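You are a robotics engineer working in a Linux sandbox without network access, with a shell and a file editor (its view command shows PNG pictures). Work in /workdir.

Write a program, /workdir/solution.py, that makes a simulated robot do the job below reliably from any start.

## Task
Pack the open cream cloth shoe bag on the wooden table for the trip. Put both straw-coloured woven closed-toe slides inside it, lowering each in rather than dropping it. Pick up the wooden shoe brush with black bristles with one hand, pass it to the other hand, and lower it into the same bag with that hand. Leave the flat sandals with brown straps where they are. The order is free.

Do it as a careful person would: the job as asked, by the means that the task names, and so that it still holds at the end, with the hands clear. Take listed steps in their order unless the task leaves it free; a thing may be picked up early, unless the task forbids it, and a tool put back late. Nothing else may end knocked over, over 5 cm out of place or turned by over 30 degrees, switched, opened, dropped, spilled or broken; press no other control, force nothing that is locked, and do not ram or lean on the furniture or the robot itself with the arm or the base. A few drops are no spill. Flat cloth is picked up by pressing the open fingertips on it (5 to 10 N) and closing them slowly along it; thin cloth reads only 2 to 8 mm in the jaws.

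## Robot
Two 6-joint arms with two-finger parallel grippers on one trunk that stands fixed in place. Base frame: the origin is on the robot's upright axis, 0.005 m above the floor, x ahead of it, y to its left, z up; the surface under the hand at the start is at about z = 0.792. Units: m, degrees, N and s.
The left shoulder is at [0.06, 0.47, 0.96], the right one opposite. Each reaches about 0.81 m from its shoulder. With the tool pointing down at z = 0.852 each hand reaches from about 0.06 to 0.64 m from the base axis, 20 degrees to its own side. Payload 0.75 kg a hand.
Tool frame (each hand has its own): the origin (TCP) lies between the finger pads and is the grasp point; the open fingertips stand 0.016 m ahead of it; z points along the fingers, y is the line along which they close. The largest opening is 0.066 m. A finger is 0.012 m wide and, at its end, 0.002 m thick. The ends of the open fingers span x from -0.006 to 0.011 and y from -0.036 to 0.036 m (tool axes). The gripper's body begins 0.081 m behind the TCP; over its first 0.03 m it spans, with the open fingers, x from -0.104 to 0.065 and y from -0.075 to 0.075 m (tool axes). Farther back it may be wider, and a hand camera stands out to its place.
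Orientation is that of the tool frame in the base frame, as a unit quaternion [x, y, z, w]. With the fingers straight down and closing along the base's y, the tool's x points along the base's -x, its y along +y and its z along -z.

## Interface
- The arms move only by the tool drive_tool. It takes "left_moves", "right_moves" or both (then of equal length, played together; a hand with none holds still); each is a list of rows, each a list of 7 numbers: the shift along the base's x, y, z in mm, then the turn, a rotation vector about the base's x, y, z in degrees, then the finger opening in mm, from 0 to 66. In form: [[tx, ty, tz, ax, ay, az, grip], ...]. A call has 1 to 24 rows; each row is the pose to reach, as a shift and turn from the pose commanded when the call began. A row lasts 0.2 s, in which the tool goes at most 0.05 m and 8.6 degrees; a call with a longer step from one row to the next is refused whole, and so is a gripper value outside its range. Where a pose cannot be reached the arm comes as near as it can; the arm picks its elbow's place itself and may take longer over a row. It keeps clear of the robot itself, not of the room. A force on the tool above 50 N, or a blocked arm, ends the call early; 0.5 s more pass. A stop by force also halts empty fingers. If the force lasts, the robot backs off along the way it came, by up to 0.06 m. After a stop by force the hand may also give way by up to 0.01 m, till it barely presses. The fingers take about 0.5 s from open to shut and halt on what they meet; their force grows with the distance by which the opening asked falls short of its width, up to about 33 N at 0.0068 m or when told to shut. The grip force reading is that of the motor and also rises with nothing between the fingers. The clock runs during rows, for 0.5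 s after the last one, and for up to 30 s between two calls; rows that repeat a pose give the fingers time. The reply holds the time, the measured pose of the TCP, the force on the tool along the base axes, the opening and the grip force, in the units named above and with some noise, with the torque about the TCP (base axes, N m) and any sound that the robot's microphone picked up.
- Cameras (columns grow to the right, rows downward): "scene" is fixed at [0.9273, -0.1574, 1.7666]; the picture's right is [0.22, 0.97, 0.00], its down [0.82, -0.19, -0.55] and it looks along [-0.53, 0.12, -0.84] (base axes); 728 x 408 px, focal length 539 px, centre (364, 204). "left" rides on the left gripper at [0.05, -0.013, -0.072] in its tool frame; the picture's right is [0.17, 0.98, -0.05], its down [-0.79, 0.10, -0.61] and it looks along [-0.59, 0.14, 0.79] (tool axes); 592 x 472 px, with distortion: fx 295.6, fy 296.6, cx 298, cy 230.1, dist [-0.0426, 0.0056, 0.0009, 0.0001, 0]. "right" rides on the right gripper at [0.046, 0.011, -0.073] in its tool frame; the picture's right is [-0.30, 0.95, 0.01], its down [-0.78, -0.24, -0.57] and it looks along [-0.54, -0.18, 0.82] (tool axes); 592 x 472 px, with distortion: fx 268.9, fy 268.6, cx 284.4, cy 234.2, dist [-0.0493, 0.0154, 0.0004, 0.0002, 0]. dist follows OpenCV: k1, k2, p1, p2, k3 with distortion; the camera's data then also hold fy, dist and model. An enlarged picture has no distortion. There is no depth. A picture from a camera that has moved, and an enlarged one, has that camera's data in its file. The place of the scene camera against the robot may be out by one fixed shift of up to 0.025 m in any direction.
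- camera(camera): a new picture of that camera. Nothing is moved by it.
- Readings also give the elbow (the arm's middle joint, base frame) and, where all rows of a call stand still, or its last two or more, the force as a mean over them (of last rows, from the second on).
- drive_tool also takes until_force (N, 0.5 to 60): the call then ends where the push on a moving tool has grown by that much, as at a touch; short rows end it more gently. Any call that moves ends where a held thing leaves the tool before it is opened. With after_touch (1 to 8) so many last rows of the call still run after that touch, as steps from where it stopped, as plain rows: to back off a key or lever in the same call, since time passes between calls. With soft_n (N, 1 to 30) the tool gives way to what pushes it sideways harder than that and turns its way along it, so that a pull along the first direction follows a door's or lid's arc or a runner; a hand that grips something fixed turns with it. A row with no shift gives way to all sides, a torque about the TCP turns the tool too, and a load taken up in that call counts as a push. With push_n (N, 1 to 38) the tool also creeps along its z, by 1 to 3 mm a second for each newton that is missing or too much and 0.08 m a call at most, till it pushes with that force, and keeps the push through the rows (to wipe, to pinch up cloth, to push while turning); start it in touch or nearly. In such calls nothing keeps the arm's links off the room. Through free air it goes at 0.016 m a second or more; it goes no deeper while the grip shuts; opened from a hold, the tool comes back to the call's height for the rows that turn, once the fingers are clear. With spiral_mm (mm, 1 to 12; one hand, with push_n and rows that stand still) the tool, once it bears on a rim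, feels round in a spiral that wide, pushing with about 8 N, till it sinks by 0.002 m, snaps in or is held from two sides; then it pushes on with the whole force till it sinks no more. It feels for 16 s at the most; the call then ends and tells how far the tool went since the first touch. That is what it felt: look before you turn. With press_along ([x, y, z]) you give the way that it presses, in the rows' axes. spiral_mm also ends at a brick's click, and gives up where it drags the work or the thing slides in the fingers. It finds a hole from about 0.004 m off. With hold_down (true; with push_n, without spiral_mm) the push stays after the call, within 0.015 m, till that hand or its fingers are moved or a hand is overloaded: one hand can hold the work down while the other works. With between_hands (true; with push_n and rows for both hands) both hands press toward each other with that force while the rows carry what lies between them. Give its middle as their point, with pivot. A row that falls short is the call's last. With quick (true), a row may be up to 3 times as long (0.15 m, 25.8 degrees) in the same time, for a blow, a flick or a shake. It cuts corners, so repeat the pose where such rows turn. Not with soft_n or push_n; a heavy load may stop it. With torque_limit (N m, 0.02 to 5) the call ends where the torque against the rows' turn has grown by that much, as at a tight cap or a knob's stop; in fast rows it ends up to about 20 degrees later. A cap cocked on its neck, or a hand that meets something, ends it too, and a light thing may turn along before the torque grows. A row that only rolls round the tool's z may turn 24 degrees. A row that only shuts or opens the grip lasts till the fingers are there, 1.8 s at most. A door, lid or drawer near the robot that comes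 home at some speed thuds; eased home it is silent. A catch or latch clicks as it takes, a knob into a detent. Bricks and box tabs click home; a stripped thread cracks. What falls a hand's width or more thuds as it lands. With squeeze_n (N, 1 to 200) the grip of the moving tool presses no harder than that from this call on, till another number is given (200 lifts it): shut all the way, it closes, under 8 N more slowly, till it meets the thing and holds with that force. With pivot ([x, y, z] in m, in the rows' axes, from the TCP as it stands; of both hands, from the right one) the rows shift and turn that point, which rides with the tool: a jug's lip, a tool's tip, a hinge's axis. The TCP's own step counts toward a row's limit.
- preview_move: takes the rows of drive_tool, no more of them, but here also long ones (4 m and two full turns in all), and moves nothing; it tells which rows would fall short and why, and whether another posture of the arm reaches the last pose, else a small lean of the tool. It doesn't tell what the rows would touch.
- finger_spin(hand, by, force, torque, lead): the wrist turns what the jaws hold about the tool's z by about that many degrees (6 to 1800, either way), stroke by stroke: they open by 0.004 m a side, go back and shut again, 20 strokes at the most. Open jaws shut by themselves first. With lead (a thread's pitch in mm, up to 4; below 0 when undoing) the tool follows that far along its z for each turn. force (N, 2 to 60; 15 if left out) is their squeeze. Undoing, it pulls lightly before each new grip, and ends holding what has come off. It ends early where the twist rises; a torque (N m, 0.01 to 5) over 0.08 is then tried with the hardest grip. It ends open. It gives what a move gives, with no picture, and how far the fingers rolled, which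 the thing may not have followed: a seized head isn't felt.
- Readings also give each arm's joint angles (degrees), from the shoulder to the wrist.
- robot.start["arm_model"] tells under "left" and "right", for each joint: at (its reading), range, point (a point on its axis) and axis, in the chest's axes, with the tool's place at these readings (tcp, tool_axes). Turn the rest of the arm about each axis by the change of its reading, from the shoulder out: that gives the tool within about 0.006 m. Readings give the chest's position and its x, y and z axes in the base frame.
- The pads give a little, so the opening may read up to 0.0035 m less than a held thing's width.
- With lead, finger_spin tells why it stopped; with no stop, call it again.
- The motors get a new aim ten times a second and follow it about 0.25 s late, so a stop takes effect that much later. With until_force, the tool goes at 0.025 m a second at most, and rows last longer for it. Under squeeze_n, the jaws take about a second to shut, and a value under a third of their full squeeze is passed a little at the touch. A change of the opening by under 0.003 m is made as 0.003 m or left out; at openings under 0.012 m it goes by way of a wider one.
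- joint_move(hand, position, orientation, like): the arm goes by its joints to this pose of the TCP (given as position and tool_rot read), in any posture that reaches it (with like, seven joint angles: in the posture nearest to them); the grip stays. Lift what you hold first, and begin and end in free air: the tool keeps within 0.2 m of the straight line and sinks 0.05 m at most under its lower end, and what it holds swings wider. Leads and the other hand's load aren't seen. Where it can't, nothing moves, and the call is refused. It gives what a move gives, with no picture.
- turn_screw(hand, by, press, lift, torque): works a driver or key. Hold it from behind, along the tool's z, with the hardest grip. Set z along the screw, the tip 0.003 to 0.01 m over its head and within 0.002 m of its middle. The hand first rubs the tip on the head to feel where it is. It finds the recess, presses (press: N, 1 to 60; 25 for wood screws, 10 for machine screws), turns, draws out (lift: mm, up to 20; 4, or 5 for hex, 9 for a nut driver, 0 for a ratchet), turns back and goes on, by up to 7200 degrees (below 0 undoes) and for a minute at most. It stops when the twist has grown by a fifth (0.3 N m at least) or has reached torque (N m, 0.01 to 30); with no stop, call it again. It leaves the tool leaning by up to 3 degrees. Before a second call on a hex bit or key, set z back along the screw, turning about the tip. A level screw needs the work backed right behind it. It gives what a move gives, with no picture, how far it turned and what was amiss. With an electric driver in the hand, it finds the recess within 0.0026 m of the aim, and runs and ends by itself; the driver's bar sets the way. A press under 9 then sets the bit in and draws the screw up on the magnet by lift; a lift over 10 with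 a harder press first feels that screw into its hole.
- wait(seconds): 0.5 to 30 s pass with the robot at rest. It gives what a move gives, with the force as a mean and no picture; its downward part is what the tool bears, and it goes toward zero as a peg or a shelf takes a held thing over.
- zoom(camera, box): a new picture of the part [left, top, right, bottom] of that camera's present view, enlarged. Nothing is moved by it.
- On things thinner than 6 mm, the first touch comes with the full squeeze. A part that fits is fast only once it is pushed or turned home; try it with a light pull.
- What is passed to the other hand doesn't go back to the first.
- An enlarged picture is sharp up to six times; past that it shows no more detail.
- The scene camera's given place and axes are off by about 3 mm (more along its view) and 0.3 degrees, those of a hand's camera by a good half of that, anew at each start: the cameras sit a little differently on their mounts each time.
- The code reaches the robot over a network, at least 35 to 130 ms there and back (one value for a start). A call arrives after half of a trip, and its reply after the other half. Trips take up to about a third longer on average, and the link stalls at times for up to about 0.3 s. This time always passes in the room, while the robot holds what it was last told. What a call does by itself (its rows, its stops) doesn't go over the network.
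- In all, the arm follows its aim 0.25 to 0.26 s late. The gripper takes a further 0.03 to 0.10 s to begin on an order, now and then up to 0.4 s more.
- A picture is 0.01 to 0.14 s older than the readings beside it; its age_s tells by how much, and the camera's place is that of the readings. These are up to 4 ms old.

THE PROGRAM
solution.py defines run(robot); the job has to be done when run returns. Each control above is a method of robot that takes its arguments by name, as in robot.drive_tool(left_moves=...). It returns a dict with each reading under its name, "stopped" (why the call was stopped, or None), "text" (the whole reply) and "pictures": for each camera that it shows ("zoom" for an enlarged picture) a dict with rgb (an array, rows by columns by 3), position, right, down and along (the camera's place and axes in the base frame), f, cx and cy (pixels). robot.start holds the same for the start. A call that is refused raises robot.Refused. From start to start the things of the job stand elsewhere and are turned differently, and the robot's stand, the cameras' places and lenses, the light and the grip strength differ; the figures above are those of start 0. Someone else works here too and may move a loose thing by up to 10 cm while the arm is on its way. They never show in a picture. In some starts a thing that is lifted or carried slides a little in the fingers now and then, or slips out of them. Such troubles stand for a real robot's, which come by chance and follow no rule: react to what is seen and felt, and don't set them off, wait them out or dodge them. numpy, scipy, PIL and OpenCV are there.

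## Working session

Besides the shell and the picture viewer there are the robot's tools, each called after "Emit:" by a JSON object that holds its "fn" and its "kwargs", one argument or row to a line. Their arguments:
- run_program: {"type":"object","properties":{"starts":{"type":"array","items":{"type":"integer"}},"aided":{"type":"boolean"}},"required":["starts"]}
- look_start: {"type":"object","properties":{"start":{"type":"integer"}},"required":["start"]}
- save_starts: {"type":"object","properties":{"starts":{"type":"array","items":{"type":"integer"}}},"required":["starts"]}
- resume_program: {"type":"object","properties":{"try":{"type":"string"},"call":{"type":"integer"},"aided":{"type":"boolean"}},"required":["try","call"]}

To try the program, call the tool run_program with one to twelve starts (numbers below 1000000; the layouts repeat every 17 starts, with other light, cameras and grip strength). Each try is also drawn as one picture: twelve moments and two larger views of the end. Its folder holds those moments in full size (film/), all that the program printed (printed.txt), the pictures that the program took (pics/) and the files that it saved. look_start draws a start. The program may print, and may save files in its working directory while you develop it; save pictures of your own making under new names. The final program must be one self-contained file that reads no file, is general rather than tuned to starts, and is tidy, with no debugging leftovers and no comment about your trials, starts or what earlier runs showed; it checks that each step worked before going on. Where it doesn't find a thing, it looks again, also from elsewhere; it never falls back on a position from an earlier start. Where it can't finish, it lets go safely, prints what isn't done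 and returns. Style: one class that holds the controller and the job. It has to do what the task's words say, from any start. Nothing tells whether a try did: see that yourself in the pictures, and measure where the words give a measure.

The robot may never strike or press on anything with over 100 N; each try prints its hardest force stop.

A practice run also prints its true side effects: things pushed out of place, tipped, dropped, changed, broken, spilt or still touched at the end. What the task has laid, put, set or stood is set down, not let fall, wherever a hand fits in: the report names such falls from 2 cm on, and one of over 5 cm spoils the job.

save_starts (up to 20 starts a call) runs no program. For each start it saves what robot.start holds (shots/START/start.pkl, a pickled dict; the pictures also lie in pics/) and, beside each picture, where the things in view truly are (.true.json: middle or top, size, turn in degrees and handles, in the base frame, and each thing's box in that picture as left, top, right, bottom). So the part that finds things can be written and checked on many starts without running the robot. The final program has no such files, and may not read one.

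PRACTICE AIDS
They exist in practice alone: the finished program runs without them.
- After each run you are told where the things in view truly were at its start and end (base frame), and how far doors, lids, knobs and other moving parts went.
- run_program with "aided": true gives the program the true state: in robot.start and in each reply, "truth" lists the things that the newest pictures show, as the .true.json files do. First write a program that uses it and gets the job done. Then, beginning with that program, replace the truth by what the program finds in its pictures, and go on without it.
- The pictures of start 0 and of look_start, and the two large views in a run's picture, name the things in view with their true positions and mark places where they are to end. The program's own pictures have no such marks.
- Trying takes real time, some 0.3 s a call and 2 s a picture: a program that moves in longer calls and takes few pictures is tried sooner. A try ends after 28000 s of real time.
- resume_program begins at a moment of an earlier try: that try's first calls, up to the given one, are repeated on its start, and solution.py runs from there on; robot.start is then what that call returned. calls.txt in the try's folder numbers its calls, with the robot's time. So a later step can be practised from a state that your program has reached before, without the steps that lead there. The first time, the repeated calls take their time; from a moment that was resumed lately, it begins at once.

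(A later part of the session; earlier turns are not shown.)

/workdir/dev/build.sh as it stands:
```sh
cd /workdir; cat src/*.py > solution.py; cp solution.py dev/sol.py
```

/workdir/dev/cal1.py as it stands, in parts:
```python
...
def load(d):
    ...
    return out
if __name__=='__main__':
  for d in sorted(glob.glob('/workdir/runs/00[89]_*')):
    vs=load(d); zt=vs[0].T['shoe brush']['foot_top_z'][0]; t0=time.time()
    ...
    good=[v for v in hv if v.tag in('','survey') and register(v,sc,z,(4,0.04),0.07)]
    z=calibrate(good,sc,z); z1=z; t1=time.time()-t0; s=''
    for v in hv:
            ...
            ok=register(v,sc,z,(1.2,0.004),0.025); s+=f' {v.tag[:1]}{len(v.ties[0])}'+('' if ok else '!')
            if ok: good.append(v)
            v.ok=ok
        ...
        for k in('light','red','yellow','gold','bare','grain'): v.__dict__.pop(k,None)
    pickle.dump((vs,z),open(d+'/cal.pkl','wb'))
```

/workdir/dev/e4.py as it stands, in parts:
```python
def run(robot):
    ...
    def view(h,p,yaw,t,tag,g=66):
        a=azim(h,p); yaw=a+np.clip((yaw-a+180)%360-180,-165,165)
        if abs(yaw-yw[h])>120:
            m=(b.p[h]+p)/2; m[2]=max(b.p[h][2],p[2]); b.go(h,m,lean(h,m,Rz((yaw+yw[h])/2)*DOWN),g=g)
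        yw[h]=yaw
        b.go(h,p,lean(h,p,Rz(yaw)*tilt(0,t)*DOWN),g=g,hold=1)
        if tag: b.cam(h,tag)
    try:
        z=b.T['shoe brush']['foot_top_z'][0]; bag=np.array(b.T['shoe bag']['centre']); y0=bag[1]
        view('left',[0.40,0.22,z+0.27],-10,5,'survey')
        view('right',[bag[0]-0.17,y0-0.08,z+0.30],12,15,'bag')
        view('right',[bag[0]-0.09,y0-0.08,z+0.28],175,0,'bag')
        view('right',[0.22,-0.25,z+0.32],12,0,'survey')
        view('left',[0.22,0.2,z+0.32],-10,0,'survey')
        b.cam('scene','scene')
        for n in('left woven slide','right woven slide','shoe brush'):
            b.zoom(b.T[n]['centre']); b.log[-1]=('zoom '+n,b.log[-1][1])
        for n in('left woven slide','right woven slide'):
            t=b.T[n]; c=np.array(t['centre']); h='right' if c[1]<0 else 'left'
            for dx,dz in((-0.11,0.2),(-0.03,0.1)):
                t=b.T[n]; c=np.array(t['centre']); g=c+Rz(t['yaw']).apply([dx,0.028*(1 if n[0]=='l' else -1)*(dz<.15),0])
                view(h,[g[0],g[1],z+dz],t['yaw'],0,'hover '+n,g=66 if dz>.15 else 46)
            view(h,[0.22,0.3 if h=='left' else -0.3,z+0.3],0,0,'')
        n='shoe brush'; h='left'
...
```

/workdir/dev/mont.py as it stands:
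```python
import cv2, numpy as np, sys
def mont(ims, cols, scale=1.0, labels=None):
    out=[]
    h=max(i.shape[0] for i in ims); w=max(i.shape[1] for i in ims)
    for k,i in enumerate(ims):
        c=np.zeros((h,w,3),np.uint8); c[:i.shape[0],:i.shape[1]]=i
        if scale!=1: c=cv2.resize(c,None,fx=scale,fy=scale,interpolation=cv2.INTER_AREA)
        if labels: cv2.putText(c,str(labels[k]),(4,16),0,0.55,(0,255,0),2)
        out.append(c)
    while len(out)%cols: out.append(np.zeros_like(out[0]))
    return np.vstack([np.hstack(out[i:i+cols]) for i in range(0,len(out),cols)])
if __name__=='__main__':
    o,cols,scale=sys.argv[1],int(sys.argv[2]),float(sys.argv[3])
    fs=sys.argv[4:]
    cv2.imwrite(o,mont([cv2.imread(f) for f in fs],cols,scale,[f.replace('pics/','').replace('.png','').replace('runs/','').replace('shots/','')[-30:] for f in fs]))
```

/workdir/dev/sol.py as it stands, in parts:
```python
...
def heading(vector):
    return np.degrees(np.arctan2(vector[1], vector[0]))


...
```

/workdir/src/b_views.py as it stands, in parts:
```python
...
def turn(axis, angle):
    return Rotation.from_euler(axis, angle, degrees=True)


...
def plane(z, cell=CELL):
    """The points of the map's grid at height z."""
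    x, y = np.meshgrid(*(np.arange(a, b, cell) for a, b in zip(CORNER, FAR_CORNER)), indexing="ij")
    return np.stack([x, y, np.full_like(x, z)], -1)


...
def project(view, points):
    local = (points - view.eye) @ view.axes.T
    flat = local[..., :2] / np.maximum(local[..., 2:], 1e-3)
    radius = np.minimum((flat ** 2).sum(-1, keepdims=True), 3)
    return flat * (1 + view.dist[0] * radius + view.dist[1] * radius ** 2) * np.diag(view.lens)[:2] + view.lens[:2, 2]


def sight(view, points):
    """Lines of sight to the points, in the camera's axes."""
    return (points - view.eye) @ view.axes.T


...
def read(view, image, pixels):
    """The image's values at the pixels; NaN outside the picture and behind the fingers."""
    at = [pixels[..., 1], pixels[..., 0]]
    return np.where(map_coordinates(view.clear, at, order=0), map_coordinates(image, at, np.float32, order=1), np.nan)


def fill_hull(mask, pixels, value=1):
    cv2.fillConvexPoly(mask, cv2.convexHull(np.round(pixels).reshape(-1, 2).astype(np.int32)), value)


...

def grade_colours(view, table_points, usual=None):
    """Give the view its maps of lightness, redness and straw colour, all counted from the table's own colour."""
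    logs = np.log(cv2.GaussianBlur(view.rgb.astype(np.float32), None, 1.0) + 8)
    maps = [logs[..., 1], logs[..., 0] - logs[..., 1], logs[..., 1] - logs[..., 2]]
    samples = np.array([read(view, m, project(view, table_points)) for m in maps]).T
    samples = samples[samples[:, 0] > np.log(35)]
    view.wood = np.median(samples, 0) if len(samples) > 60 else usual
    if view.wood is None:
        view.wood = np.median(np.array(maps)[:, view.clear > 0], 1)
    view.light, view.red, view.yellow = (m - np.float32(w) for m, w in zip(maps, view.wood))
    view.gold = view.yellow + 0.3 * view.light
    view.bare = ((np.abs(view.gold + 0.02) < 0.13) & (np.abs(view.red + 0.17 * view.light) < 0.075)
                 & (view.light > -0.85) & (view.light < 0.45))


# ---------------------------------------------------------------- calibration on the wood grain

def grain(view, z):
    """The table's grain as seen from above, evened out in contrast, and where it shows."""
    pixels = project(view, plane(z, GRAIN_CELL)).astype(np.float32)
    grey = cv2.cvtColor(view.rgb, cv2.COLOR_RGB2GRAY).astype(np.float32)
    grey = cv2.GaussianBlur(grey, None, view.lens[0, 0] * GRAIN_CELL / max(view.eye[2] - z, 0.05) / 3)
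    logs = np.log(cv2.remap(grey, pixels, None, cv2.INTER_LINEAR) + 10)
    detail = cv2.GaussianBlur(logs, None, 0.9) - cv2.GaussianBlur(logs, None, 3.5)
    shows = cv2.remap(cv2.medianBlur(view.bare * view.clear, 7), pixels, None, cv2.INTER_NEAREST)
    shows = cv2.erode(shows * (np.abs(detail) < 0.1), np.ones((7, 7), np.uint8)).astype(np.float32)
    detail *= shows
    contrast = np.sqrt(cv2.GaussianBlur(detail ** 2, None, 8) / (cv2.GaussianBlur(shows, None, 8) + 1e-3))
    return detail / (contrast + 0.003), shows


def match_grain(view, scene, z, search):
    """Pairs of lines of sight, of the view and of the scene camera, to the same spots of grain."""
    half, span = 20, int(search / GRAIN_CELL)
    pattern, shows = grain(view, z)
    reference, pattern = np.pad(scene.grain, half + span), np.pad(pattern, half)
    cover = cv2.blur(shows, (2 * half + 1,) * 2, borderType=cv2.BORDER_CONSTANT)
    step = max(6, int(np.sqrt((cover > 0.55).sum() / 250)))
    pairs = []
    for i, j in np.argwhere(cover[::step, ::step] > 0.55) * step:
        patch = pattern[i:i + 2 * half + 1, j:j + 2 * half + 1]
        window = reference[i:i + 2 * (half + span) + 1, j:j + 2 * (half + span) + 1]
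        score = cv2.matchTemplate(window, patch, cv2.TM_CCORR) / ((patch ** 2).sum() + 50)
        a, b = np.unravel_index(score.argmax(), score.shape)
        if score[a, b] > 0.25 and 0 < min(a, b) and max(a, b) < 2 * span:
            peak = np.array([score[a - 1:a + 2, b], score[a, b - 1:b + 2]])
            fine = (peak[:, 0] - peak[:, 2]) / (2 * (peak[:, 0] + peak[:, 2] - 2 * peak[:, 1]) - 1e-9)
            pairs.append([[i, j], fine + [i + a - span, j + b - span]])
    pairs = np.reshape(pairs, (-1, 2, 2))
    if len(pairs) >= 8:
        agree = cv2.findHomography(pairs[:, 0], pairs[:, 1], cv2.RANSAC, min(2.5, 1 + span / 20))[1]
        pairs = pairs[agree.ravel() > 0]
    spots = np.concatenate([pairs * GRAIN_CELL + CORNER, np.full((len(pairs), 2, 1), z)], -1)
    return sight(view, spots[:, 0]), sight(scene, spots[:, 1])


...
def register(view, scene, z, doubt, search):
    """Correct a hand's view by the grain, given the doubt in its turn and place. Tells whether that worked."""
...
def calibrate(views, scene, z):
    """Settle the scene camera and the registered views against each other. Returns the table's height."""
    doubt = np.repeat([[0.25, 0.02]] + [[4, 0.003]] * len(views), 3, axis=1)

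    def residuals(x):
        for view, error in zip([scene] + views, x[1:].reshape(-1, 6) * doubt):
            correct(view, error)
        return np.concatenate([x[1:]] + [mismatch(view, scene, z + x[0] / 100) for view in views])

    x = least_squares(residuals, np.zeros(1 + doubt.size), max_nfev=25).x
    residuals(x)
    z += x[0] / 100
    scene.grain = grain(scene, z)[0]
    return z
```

View /tmp/a.jpg

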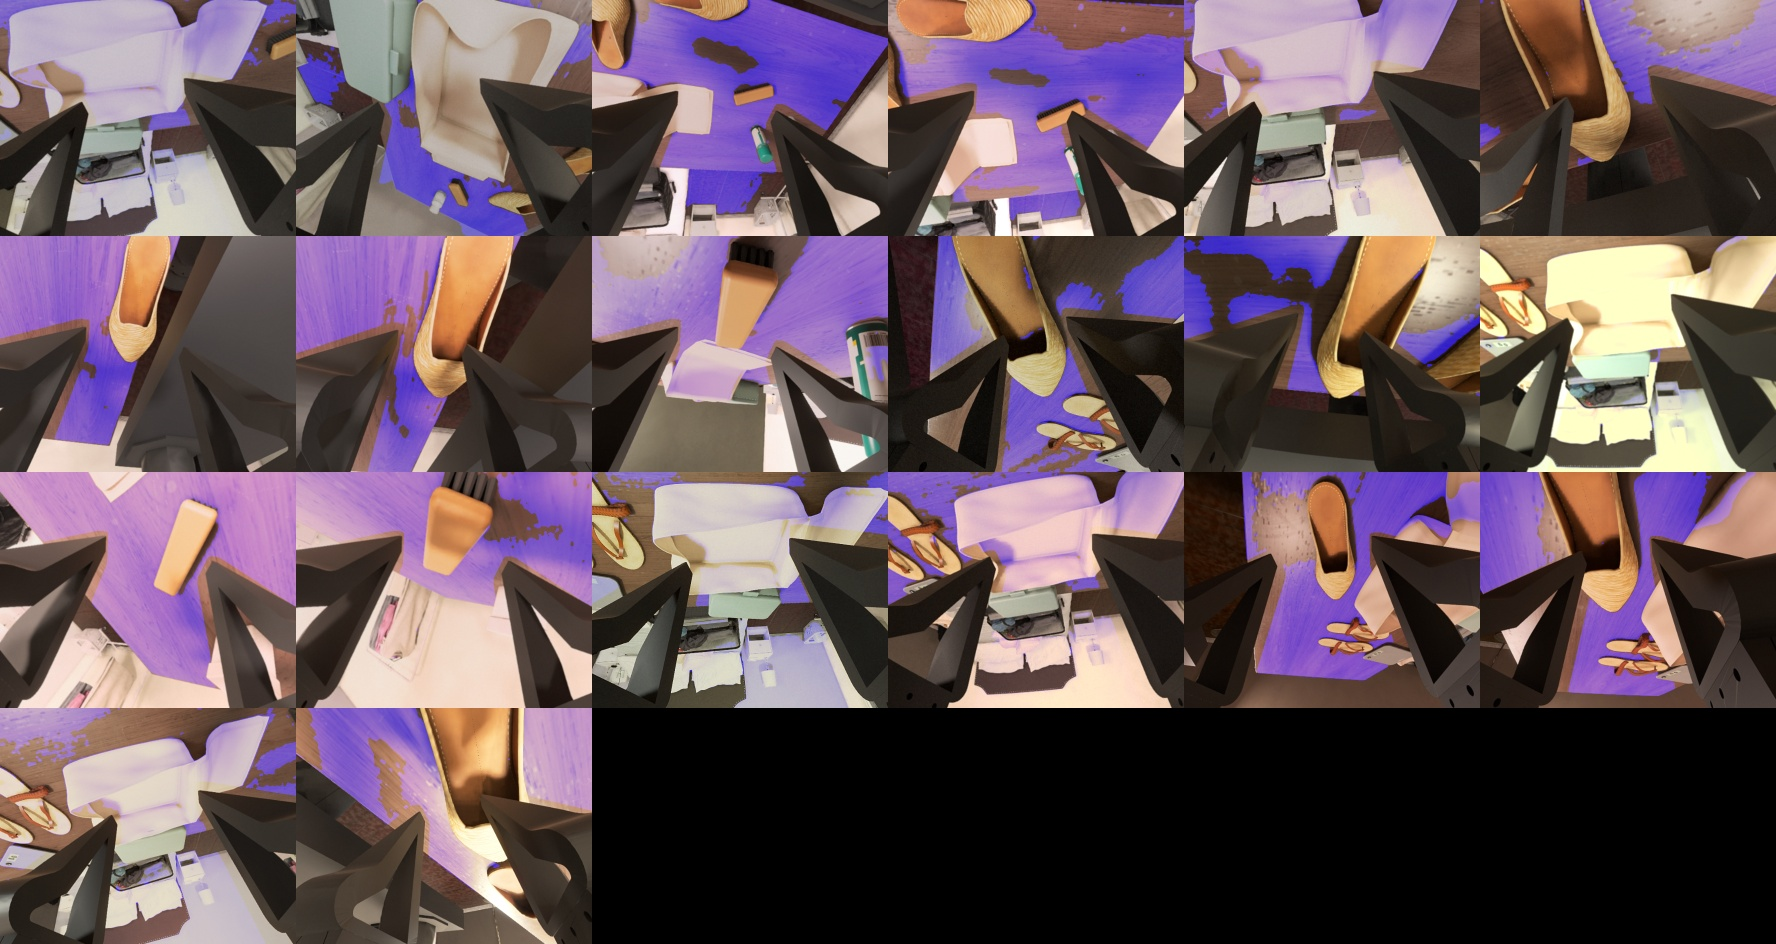

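```bash
cd /workdir; python3 - <<'E'
s=open('src/b_views.py').read()
a=s.index("def grade_colours"); b=s.index("# ---------------------------------------------------------------- calibration")
s=s[:a]+'''def colour_logs(view):
    """Lightness, red over green and green over blue, as logarithms."""
    logs = np.log(cv2.GaussianBlur(view.rgb.astype(np.float32), None, 1.0) + 8)
    return logs[..., 1], logs[..., 0] - logs[..., 1], logs[..., 1] - logs[..., 2]


def table_samples(view, z, ahead):
    """The colours that the view shows on the table, up to so far ahead of the robot."""
    points = plane(z, 0.01)
    pixels = project(view, points[(points[..., 0] > 0.22) & (points[..., 0] < ahead) & (abs(points[..., 1]) < 0.7)])
    samples = np.array([read(view, layer, pixels) for layer in colour_logs(view)]).T
    return samples[samples[:, 0] > np.log(35)]


def grade_colours(view, z, wood):
    """Give the view its colour maps, counted from the table's colour in that camera and at this exposure."""
    samples = table_samples(view, z, 0.85)
    samples = samples[(np.abs(samples[:, 1:] - wood[1:]) < 0.07).all(1)]
    view.wood = np.r_[np.median(samples[:, 0]) if len(samples) > 30 else wood[0], wood[1:]]
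    view.light, view.red, view.yellow = (a - np.float32(b) for a, b in zip(colour_logs(view), view.wood))
    view.gold = view.yellow + 0.3 * view.light
    view.bare = ((view.gold < 0.13) & (view.gold > -0.3) & (np.abs(view.red + 0.13 * view.light) < 0.09)
                 & (view.light > -1.0) & (view.light < 0.45))


'''+s[b:]
s=s.replace("np.pad(scene.grain, half + span)","np.pad(scene.grain[0] / np.maximum(scene.grain[1], 1) ** 0.8, half + span)")
s=s.replace("    reference, pattern = np.pad(scene.grain[0] / np.maximum(scene.grain[1], 1) ** 0.8, half + span), np.pad(pattern, half)\n","    reference = np.pad(scene.grain[0] / np.maximum(scene.grain[1], 1) ** 0.8, half + span)\n    pattern = np.pad(pattern, half)\n")
s=s.replace("    return detail / (contrast + 0.003), shows","    return np.array([detail / (contrast + 0.003), shows])")
s=s.replace("scene.grain = grain(scene, z)[0]","scene.grain = sum(grain(view, z) for view in [scene] + views)")
open('src/b_views.py','w').write(s)
s=open('dev/cal1.py').read()
a=s.index("    P=plane"); b=s.index("    z=calibrate(good,sc,z); z1")
s=s[:a]+'''    W={n:np.median(np.concatenate([table_samples(v,z,.5) for v in vs if v.name==n and v.tag in('','survey','scene')]),0) for n in('scene','left','right')}; W['zoom']=W['scene']
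    for v in vs: grade_colours(v,z,W[v.name])
    sc=[v for v in vs if v.name=='scene'][-1]; sc.grain=grain(sc,z)
    hv=[v for v in vs if v.name in('left','right')]; good=[]
    for v in hv*2:
        if v.tag in('','survey') and not any(v is g for g in good) and register(v,sc,z,(4,0.04),0.07): good.append(v); sc.grain+=grain(v,z); v.ok=True
'''+s[b:]
s=s.replace("if ok: good.append(v)","if ok: good.append(v); sc.grain+=grain(v,z)")
open('dev/cal1.py','w').write(s)
E
sh dev/build.sh; cd dev; python3 cal1.py
```

```text
008_start3 dz -0.0 -3.1 [152, 200, 260, 244, 234, 199]  b151 b227 b16! h224 h267 h277 h292 h198 h195 shift rms [2.4 2.1 2.5] 2.5
008_start4 dz -2.9 -0.1 [130, 157, 251, 281, 236, 192]  b171 b221 b94 h161 h121 h231 h249 h204 h190 shift rms [1.8 2.4 0.9] 2.4
008_start5 dz -3.0 -2.8 [109, 207, 243, 278, 268, 180]  b188 b198 b13! h173 h163 h245 h224 h170 h23! shift rms [0.6 1.5 1.7] 2.4
008_start7 dz 5.5 1.5 [86, 8, 110, 84, 33, 38]  b121 b123 b145 h164 h1! h258 h289 h232 h9! shift rms [2.6 1.1 2. ] 3.2
009_start0 dz 1.3 0.0 [73, 151, 250, 194, 254]  b199 b197 h103 h203 h296 h126 h224 h153 shift rms [1.1 1.5 1.9] 2.0
009_start1 dz 6.6 2.0 [46, 154, 243, 199, 232]  b230 b274 h116 h104 h238 h83 h196 h169 shift rms [2.2 2.7 3.2] 2.1
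009_start10 dz -4.3 0.1 [108, 94, 116, 106, 9]  b228 b277 h218 h258 h107 h177 h155 h158 shift rms [1.1 2.5 1.8] 1.9
009_start11 dz 3.7 4.1 [61, 114, 256, 203, 241]  b97 b259 h170 h62 h272 h298 h181 h138 shift rms [2.1 3.4 2.9] 2.2
009_start12 dz -6.0 0.3 [135, 247, 265, 177, 255]  b125 b233 h113 h188 h272 h23! h249 h139 shift rms [2.  3.7 1.9] 2.2
009_start13 dz -1.5 -0.8 [79, 190, 217, 149, 220]  b172 b266 h134 h282 h222 h151 h241 h100 shift rms [2.1 1.3 1.2] 2.4
009_start15 dz -0.9 -0.9 [89, 120, 227, 237, 255]  b98 b248 h128 h270 h258 h53 h224 h243 shift rms [2.9 2.1 0.9] 2.3
009_start16 dz 1.1 -1.2 [53, 87, 201, 130, 207]  b118 b168 h134 h143 h157 h179 h224 h129 shift rms [2.2 1.7 2. ] 2.3
009_start2 dz 0.1 0.3 [118, 211, 241, 155, 232]  b124 b271 h81 h183 h220 h242 h236 h218 shift rms [2.6 1.3 1.9] 2.2
009_start6 dz -0.6 -0.0 [160, 164, 246, 232, 259]  b186 b254 h212 h243 h258 h255 h272 h202 shift rms [1.4 2.1 2.5] 2.2
009_start8 dz 0.9 -1.4 [136, 202, 249, 256, 257]  b222 b204 h211 h228 h261 h55 h221 h161 shift rms [1.9 2.8 1.7] 2.4
009_start9 dz 1.0 2.5 [204, 224, 241, 241, 227]  b214 b269 h271 h111 h80 h142 h224 h160 shift rms [1.7 2.4 1. ] 2.2
```

```bash
cd /workdir; cat > src/c_fit.py <<'E'
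# ---------------------------------------------------------------- outline models and their fit

def make_thing(mesh, place, yaw, size):
    """A thing's state is its foot's middle (3), its yaw and pitch (2) and its length, width and height (3)."""
    return SimpleNamespace(mesh=mesh, state=np.r_[place, yaw, 0, size], score=0.0)


def frame(state):
    return turn("ZY", state[3:5])


def placed(state, points):
    """Points of a unit model in the base frame."""
    return (np.asarray(points) * state[5:]) @ frame(state).as_matrix().T + state[:3]


def silhouette(view, thing):
    mask = np.zeros_like(view.clear)
    pixels = project(view, placed(thing.state, thing.mesh))
    for i in range(len(pixels) - 1):
        fill_hull(mask, pixels[i:i + 2])
    return mask, pixels


def find_edges(view, thing, look, search):
    """For model points on the thing's outline: the outward direction, the edge found along it, and its strength."""
    mask, pixels = silhouette(view, thing)
    points, pixels = thing.mesh.reshape(-1, 3), pixels.reshape(-1, 2)
    soft = cv2.GaussianBlur(mask.astype(np.float32), None, 2)
    depth = np.nan_to_num(read(view, soft, pixels), nan=1)
    order = np.argsort(depth)[:np.count_nonzero(depth < 0.72)]
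    order = order[np.unique(pixels[order] // 4, axis=0, return_index=True)[1]]
    points, pixels = points[order], pixels[order]
    outward = -np.stack([read(view, slope, pixels) for slope in np.gradient(soft)[::-1]], -1)
    outward /= np.linalg.norm(outward, axis=1, keepdims=True) + 1e-9
    span = search * view.lens[0, 0] / np.maximum(sight(view, placed(thing.state, points))[:, 2:], 0.05)
    steps = np.linspace(-1, 1, 33)
    line = pixels[:, None] + (np.maximum(span, 4) * steps)[..., None] * outward[:, None]
    stride = np.clip(span / 8, 1, 2.5)[..., None] * outward[:, None]
    drop = sum(read(view, look, line - k * stride) - read(view, look, line + k * stride) for k in (0.7, 1.5, 3)) / 3
    seen = np.isfinite(drop[:, 10:-10]).all(1)
    best = (np.nan_to_num(drop) * (1 - 0.5 * steps ** 2)).argmax(1)
    rows = np.arange(len(best))
    return points[seen], outward[seen], line[rows, best][seen], np.nan_to_num(drop[rows, best])[seen]


def edge_gaps(view, state, edges):
    """How far the outline lies outside the edges found, in metres."""
    points, outward, found, _ = edges
    points = placed(state, points)
    return ((project(view, points) - found) * outward).sum(1) * sight(view, points)[:, 2] / view.lens[0, 0]


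def fit(thing, views, look, doubt, searches=(0.025, 0.015, 0.008, 0.005)):
    """The thing moved onto its edges in the views. Its score is the share of its outline that lies on an edge."""
    doubt, first = np.array(doubt, float), thing.state
    thing = SimpleNamespace(**vars(thing))
    looks, x = [look(view) for view in views], np.zeros(len(doubt))
    for search in searches:
        edges = [find_edges(view, thing, image, search) for view, image in zip(views, looks)]
        weight = np.clip(np.concatenate([e[3] for e in edges]) / 0.06 - 0.5, 0, 1)

        def gaps(x):
            return np.concatenate([edge_gaps(v, first + x * doubt, e) for v, e in zip(views, edges)]) * 4 / search

        def residuals(x):
            apart = gaps(x)
            return np.r_[weight * apart / (1 + apart ** 2) ** 0.33, x]

        x = least_squares(residuals, x, max_nfev=12).x
        thing.state = first + x * doubt
    thing.score = (weight * (np.abs(gaps(x)) < 2)).sum() / max(len(weight), 25)
    return thing


def straw(view):
    return np.clip(view.gold + 0.1 * np.clip(view.light, -1, 1), -0.15, 0.45)


E
cat > dev/shape.py <<'E'
from cal1 import *
from mont import mont
def loadcal(d):
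    vs,z=pickle.load(open(d+'/cal.pkl','rb'))
    for v in vs: grade_colours(v,z,v.wood)
    return vs,z
def draw(v,things,im=None):
    im=v.rgb[...,::-1].copy() if im is None else im
    for t in things: cv2.drawContours(im,cv2.findContours(silhouette(v,t)[0],cv2.RETR_LIST,cv2.CHAIN_APPROX_NONE)[0],-1,(255,0,0),1)
    return im
U=np.array([-.5,-.48,-.44,-.38,-.25,-.12,-.05,-.02,.1,.22,.33,.42,.48,.5])
w=np.array([.15,.38,.56,.64,.66,.7,.75,.78,.96,.97,.76,.48,.22,.06])/2
P0=np.array([0*w,w,[.22,.22,.22,.22,.2,.16,.12,.1,.08,.08,.08,.1,.12,.14],[.3,.3,.3,.33,.55,.78,.88,1,.88,.7,.55,.45,.33,.25]]).T
def mesh(P,e=(.55,.1)):
    u=-0.5*np.cos(np.linspace(0,np.pi,49)); c,w,b,h=PchipInterpolator(U,P)(u).T[...,None]
    t=np.linspace(0,np.pi,21); p=np.interp(u,[-.3,-.02],[e[1],e[0]])[:,None]
    y=np.sign(np.cos(t))*np.abs(np.cos(t).round(6))**p; z=np.sin(t)
    return np.stack(np.broadcast_arrays(u[:,None],c+w*y,b+(h-b)*z),-1)
if __name__=='__main__':
    D=[]
    for d in sorted(glob.glob('/workdir/runs/00[89]_*')):
        vs,z=loadcal(d)
        for n,sg in(('left woven slide',1),('right woven slide',-1)):
            t=[v for v in vs if v.name=='scene'][-1].T[n]
            V=[v for v in vs if (v.tag.endswith(n) or v.tag=='survey') and getattr(v,'ok',v.name=='zoom') and n in v.T and np.allclose(v.T[n]['centre'],t['centre'],atol=.003)]
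            V=[SimpleNamespace(rgb=v.rgb,lens=v.lens,dist=v.dist,eye=v.eye,axes=v.axes,clear=v.clear,S=straw(v).astype(np.float16),tag=v.tag) for v in V]
            th=make_thing(None,[*t['centre'][:2],z],t['yaw'],t['size']); D.append([th,sg,V,th.state.copy()])
    P=P0.copy(); e=np.array([.7,.15]); look=lambda v:v.S.astype(np.float32)
    for it,s in enumerate((.015,.012,.008,.006,.005,.005)):
        M=mesh(P,e); E=[]
        for k in D:
            k[0].mesh=M*[1,k[1],1]; k[0]=fit(k[0],k[2],look,[.003,.003,0,1,0,0,0,0],[s]) if it else k[0]
            for v in k[2]:
                ed=find_edges(v,k[0],look(v),s); F=k[0].mesh.reshape(-1,3)
                if len(ed[0]): E.append((k,v,ed,((ed[0][:,None]-F)**2).sum(-1).argmin(1)))
        def res(x):
            Q=x[:-2].reshape(P.shape); F=mesh(Q,x[-2:]).reshape(-1,3)
            r=np.concatenate([edge_gaps(v,k[0].state,(F[i]*[1,k[1],1],)+ed[1:])*(ed[3]>.06) for k,v,ed,i in E])*4/s
            return np.r_[r/(1+r*r)**.33,(Q-P0).ravel()*30,np.diff(Q-P0,2,axis=0).ravel()*60]
        x=least_squares(res,np.r_[P.ravel(),e],max_nfev=4).x; P=x[:-2].reshape(P.shape); e=x[-2:]
        print(it,res(x).std()*s/4,e,np.mean([k[0].score for k in D]))
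    print(np.c_[U,P].round(3)); pickle.dump((P,e),open('slide.pkl','wb'))
    dd=np.array([np.r_[turn('z',-k[3][3]).apply(k[0].state[:3]-k[3][:3])[:2]*1000*[1,k[1]],(k[0].state[3]-k[3][3])*k[1]] for k in D]); print(dd.mean(0),dd.std(0))
    cv2.imwrite('/tmp/a.jpg',mont([draw(v,[k[0]])[:400,:600] for k in D[8:32:5] for v in k[2][-3:]][:12],4,0.75))
E
sh dev/build.sh; cd dev; time python3 shape.py
```

```text
0 0.0019969854814435536 [0.58359681 0.09305537] 0.0
1 0.0010684741764507954 [0.5182601  0.04256646] 0.95465565
2 0.0008368239472152933 [0.46083243 0.0137103 ] 0.9515644
3 0.0007196461846562053 [0.42108007 0.00519592] 0.93703973
4 0.0006539140588370942 [0.39530683 0.00053594] 0.9305488
5 0.0006521541918852454 [3.91256097e-01 2.05044666e-05] 0.9305412
[[-0.5   -0.01   0.087  0.183  0.247]
 [-0.48  -0.011  0.206  0.177  0.24 ]
 [-0.44  -0.011  0.301  0.177  0.232]
 [-0.38  -0.011  0.358  0.175  0.253]
 [-0.25  -0.002  0.374  0.196  0.515]
 [-0.12   0.021  0.379  0.166  0.785]
 [-0.05   0.026  0.411  0.123  0.866]
 [-0.02   0.024  0.421  0.103  0.92 ]
 [ 0.1    0.01   0.5    0.095  0.759]
 [ 0.22  -0.014  0.507  0.1    0.565]
 [ 0.33  -0.032  0.393  0.11   0.443]
 [ 0.42  -0.057  0.255  0.127  0.385]
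 [ 0.48  -0.065  0.118  0.132  0.31 ]
 [ 0.5   -0.064  0.033  0.129  0.228]]
[-0.1883659  -0.00719121 -0.03632253] [1.97472361 2.24731112 0.38872348]/workdir/dev/shape.py:17: RuntimeWarning: divide by zero encountered in power
  y=np.sign(np.cos(t))*np.abs(np.cos(t).round(6))**p; z=np.sin(t)
/workdir/dev/sol.py:227: RuntimeWarning: invalid value encountered in matmul
  return (np.asarray(points) * state[5:]) @ frame(state).as_matrix().T + state[:3]
/workdir/dev/sol.py:68: RuntimeWarning: invalid value encountered in matmul
  local = (points - view.eye) @ view.axes.T
/workdir/dev/sol.py:76: RuntimeWarning: invalid value encountered in matmul
  return (points - view.eye) @ view.axes.T

real	0m26.030s
user	0m29.508s
sys	0m0.583s
```

View /tmp/a.jpg

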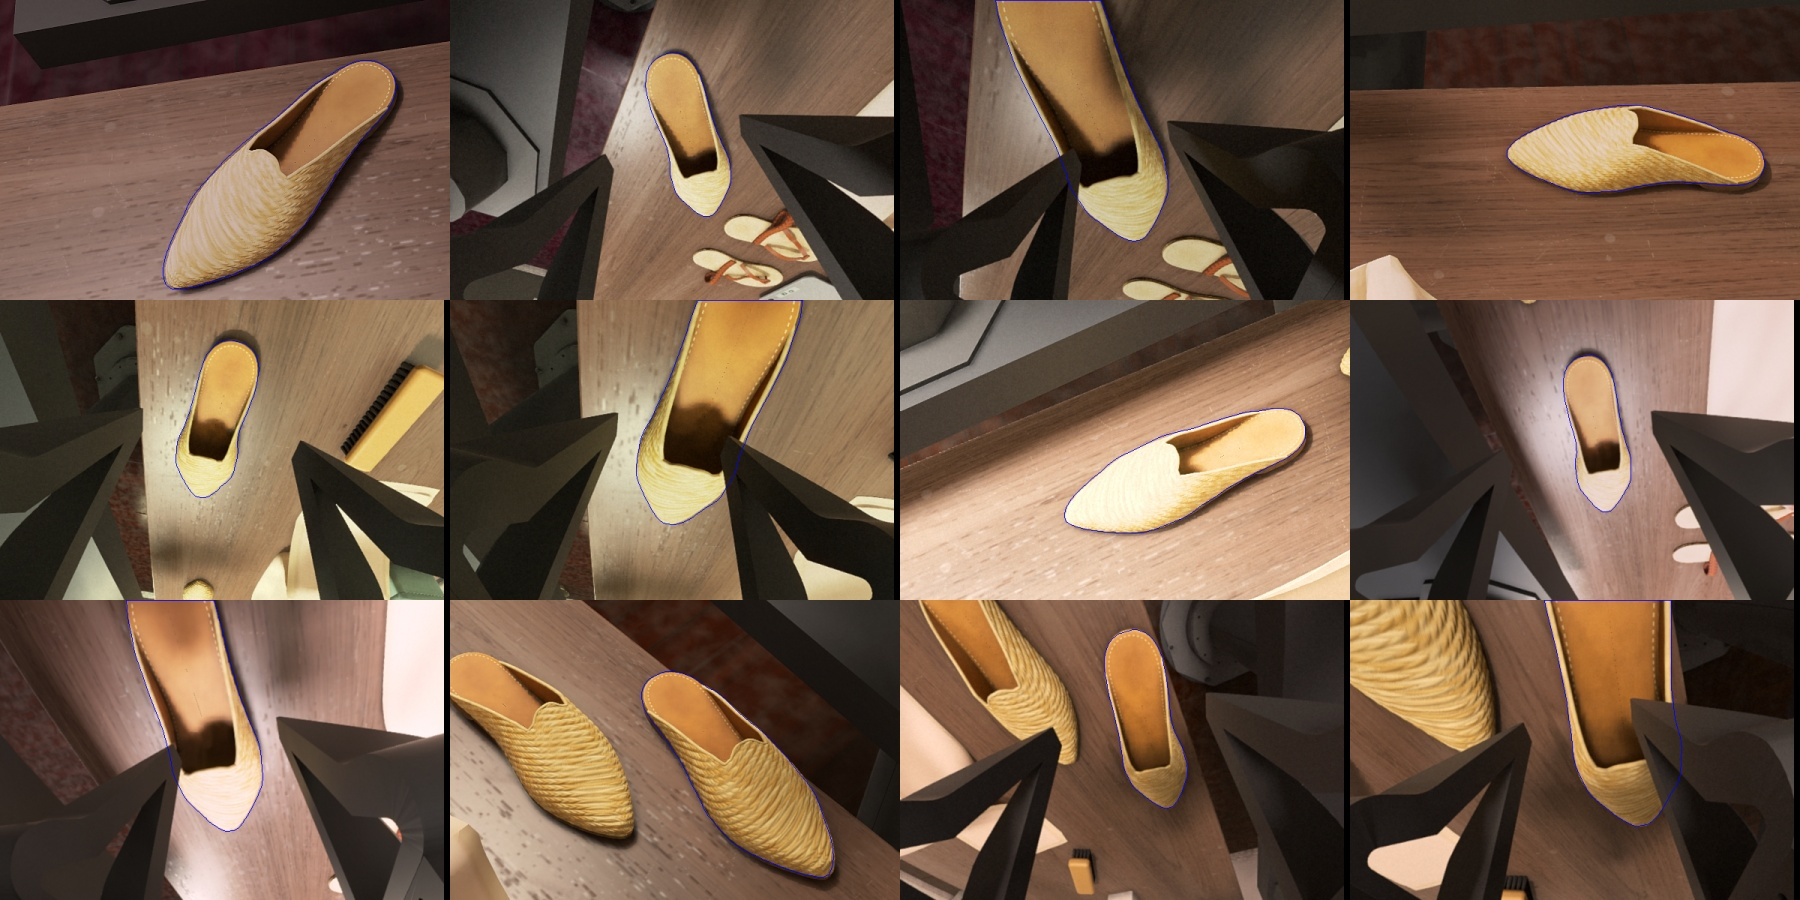

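```bash
cd /workdir
cat > dev/a7.py <<'E'
from shape import *
def bagframe(t,z):
    c=np.array(t['corners']); yaw=heading(c[1]-c[0]+c[2]-c[3]); s=z/0.8
    return np.r_[t['centre'][:2],z],yaw,s
if __name__=='__main__':
  ims=[]
  for d in sorted(glob.glob('/workdir/runs/009_*')):
    vs,z=pickle.load(open(d+'/cal.pkl','rb')); o,yaw,s=bagframe(vs[0].T['shoe bag'],z)
    v=[v for v in vs if v.tag=='bag'][1]
    a,b=np.meshgrid(np.arange(-.32,.32,.001),np.arange(-.16,.16,.001))
    u=project(v,turn('z',yaw).apply(np.c_[a.ravel(),-b.ravel(),0*a.ravel()+0.08]*s).reshape(*a.shape,3)+o).astype(np.float32)
    im=cv2.remap(v.rgb[...,::-1].copy(),u,None,cv2.INTER_CUBIC); im=(255*(im/255)**1.8).astype(np.uint8)
    for x in range(20,640,100): cv2.line(im,(x,0),(x,320),(255,0,0),1)
    for x in range(60,320,100): cv2.line(im,(0,x),(640,x),(255,0,0),1)
    ims.append(im)
  cv2.imwrite('/tmp/a.jpg',mont(ims,3,0.9))
E
cd dev; python3 a7.py
```

```text
(no output)
```

View /tmp/a.jpg

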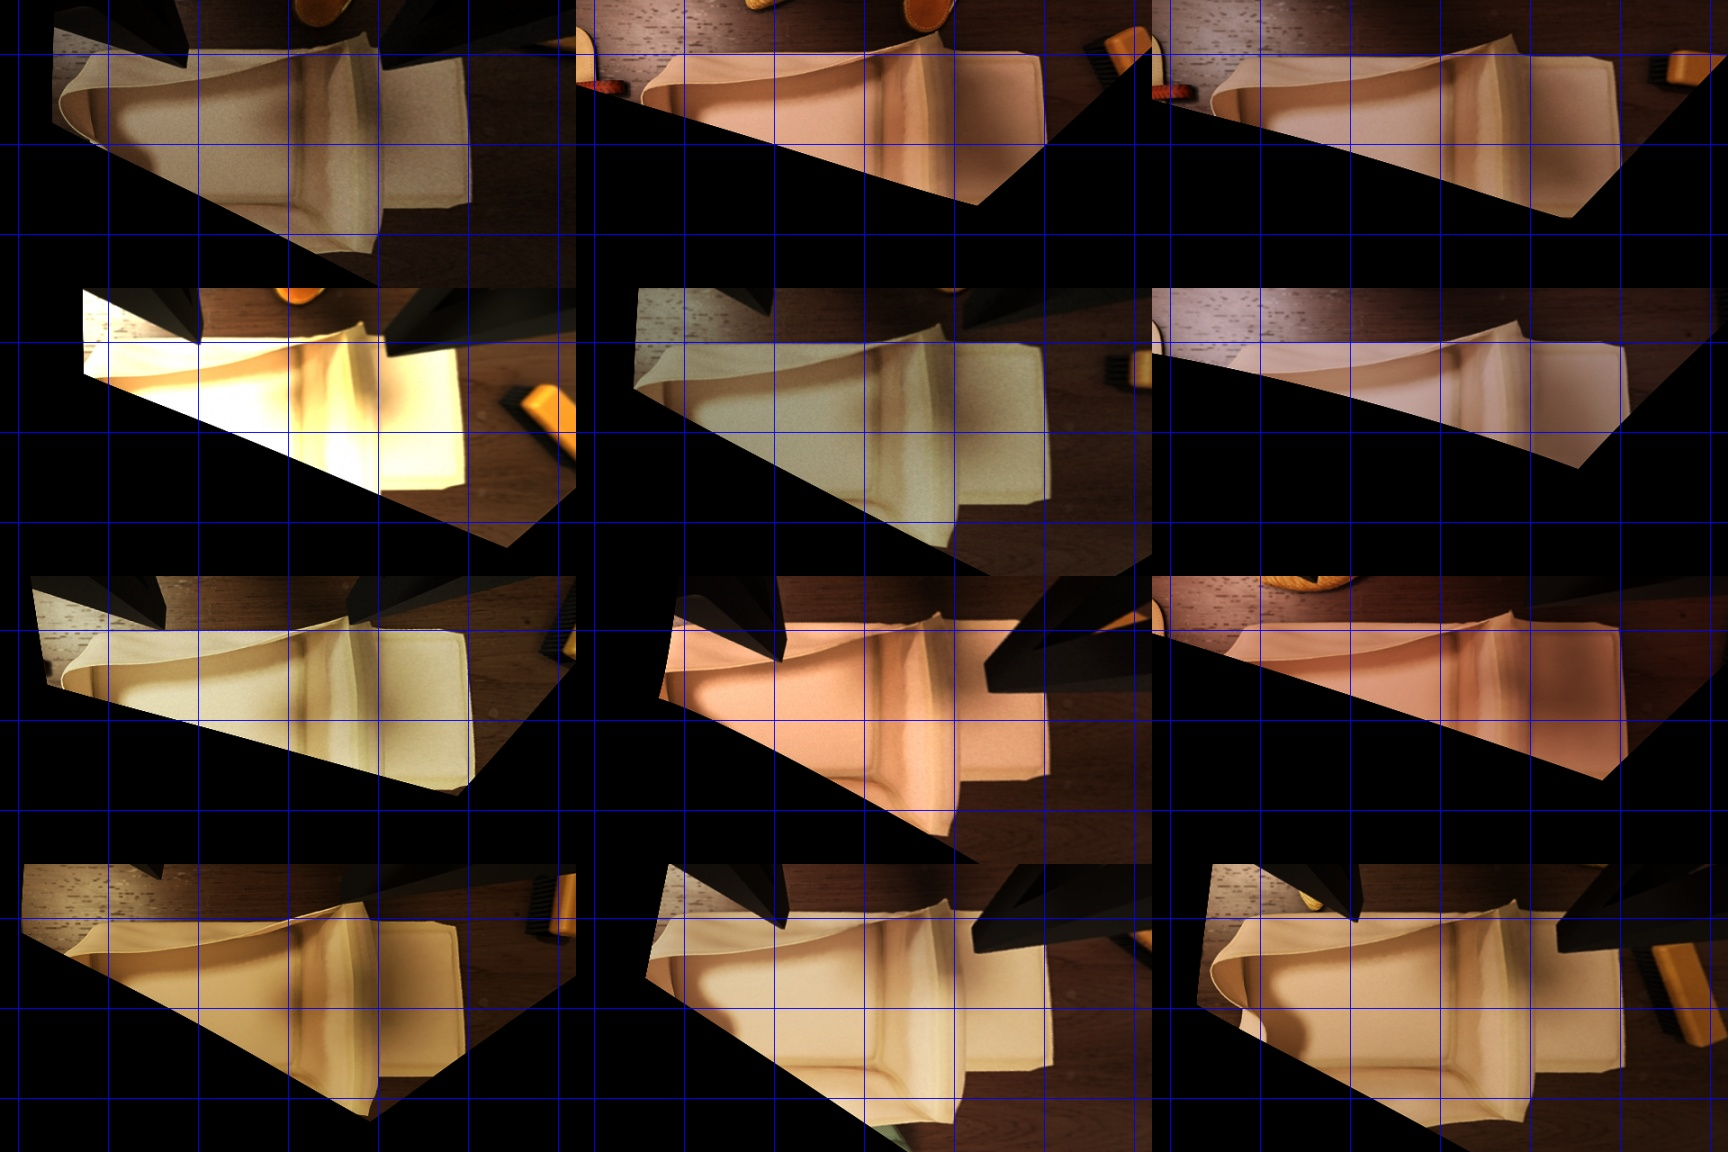

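```bash
cd /workdir; cat > dev/a8.py <<'E'
from a7 import *
A=np.arange(-.28,.305,.01); Bv=np.arange(-.14,.14,.002); C=np.arange(-.01,.135,.002)
G=np.stack(np.meshgrid(A,Bv,C,indexing='ij'),-1); S=np.zeros(G.shape[:3]); N=S.copy()
for d in sorted(glob.glob('/workdir/runs/00[89]_*')):
    vs,z=pickle.load(open(d+'/cal.pkl','rb')); o,yaw,s=bagframe(vs[0].T['shoe bag'],z)
    X=turn('z',yaw).apply(G.reshape(-1,3)*s).reshape(G.shape)+o
    for v in vs:
        if v.tag in('scene','bag','survey') and getattr(v,'ok',v.name=='scene'):
            l=cv2.GaussianBlur(np.log(v.rgb[...,2].astype(np.float32)+10),None,1); g=np.hypot(*np.gradient(l)); g=cv2.GaussianBlur(np.clip(g/0.03,0,1),None,1.2)
            r=read(v,g,project(v,X)); k=2 if v.tag!='survey' else 1; S+=k*np.nan_to_num(r); N+=k*np.isfinite(r)
S/=N; pickle.dump((A,Bv,C,S),open('vox.pkl','wb'))
ims=[];lab=[]
for i,a in enumerate(A):
    if round(a*100) in(-25,-24,-23,-22,-21,-20,-19,-17,-14,-10,-6,-2,2,4,6,7,8,10,13,17,22,26,27,28):
        im=cv2.resize(np.clip((S[i].T[::-1]-.15)*450,0,255).astype(np.uint8),None,fx=3,fy=3); im=cv2.cvtColor(im,cv2.COLOR_GRAY2BGR)
        for b in(-.1,-.05,0,.05,.1): cv2.line(im,(int((b+.14)*1500),0),(int((b+.14)*1500),300),(160,60,0),1)
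        for c in(0,.05,.1): cv2.line(im,(0,int((.135-c)*1500)),(500,int((.135-c)*1500)),(160,60,0),1)
        ims.append(im); lab.append(f'{a:.2f}')
cv2.imwrite('/tmp/a.jpg',mont(ims,4,1,lab))
E
cd dev; time python3 a8.py
```

```text
real	0m5.828s
user	0m7.267s
sys	0m0.396s
```

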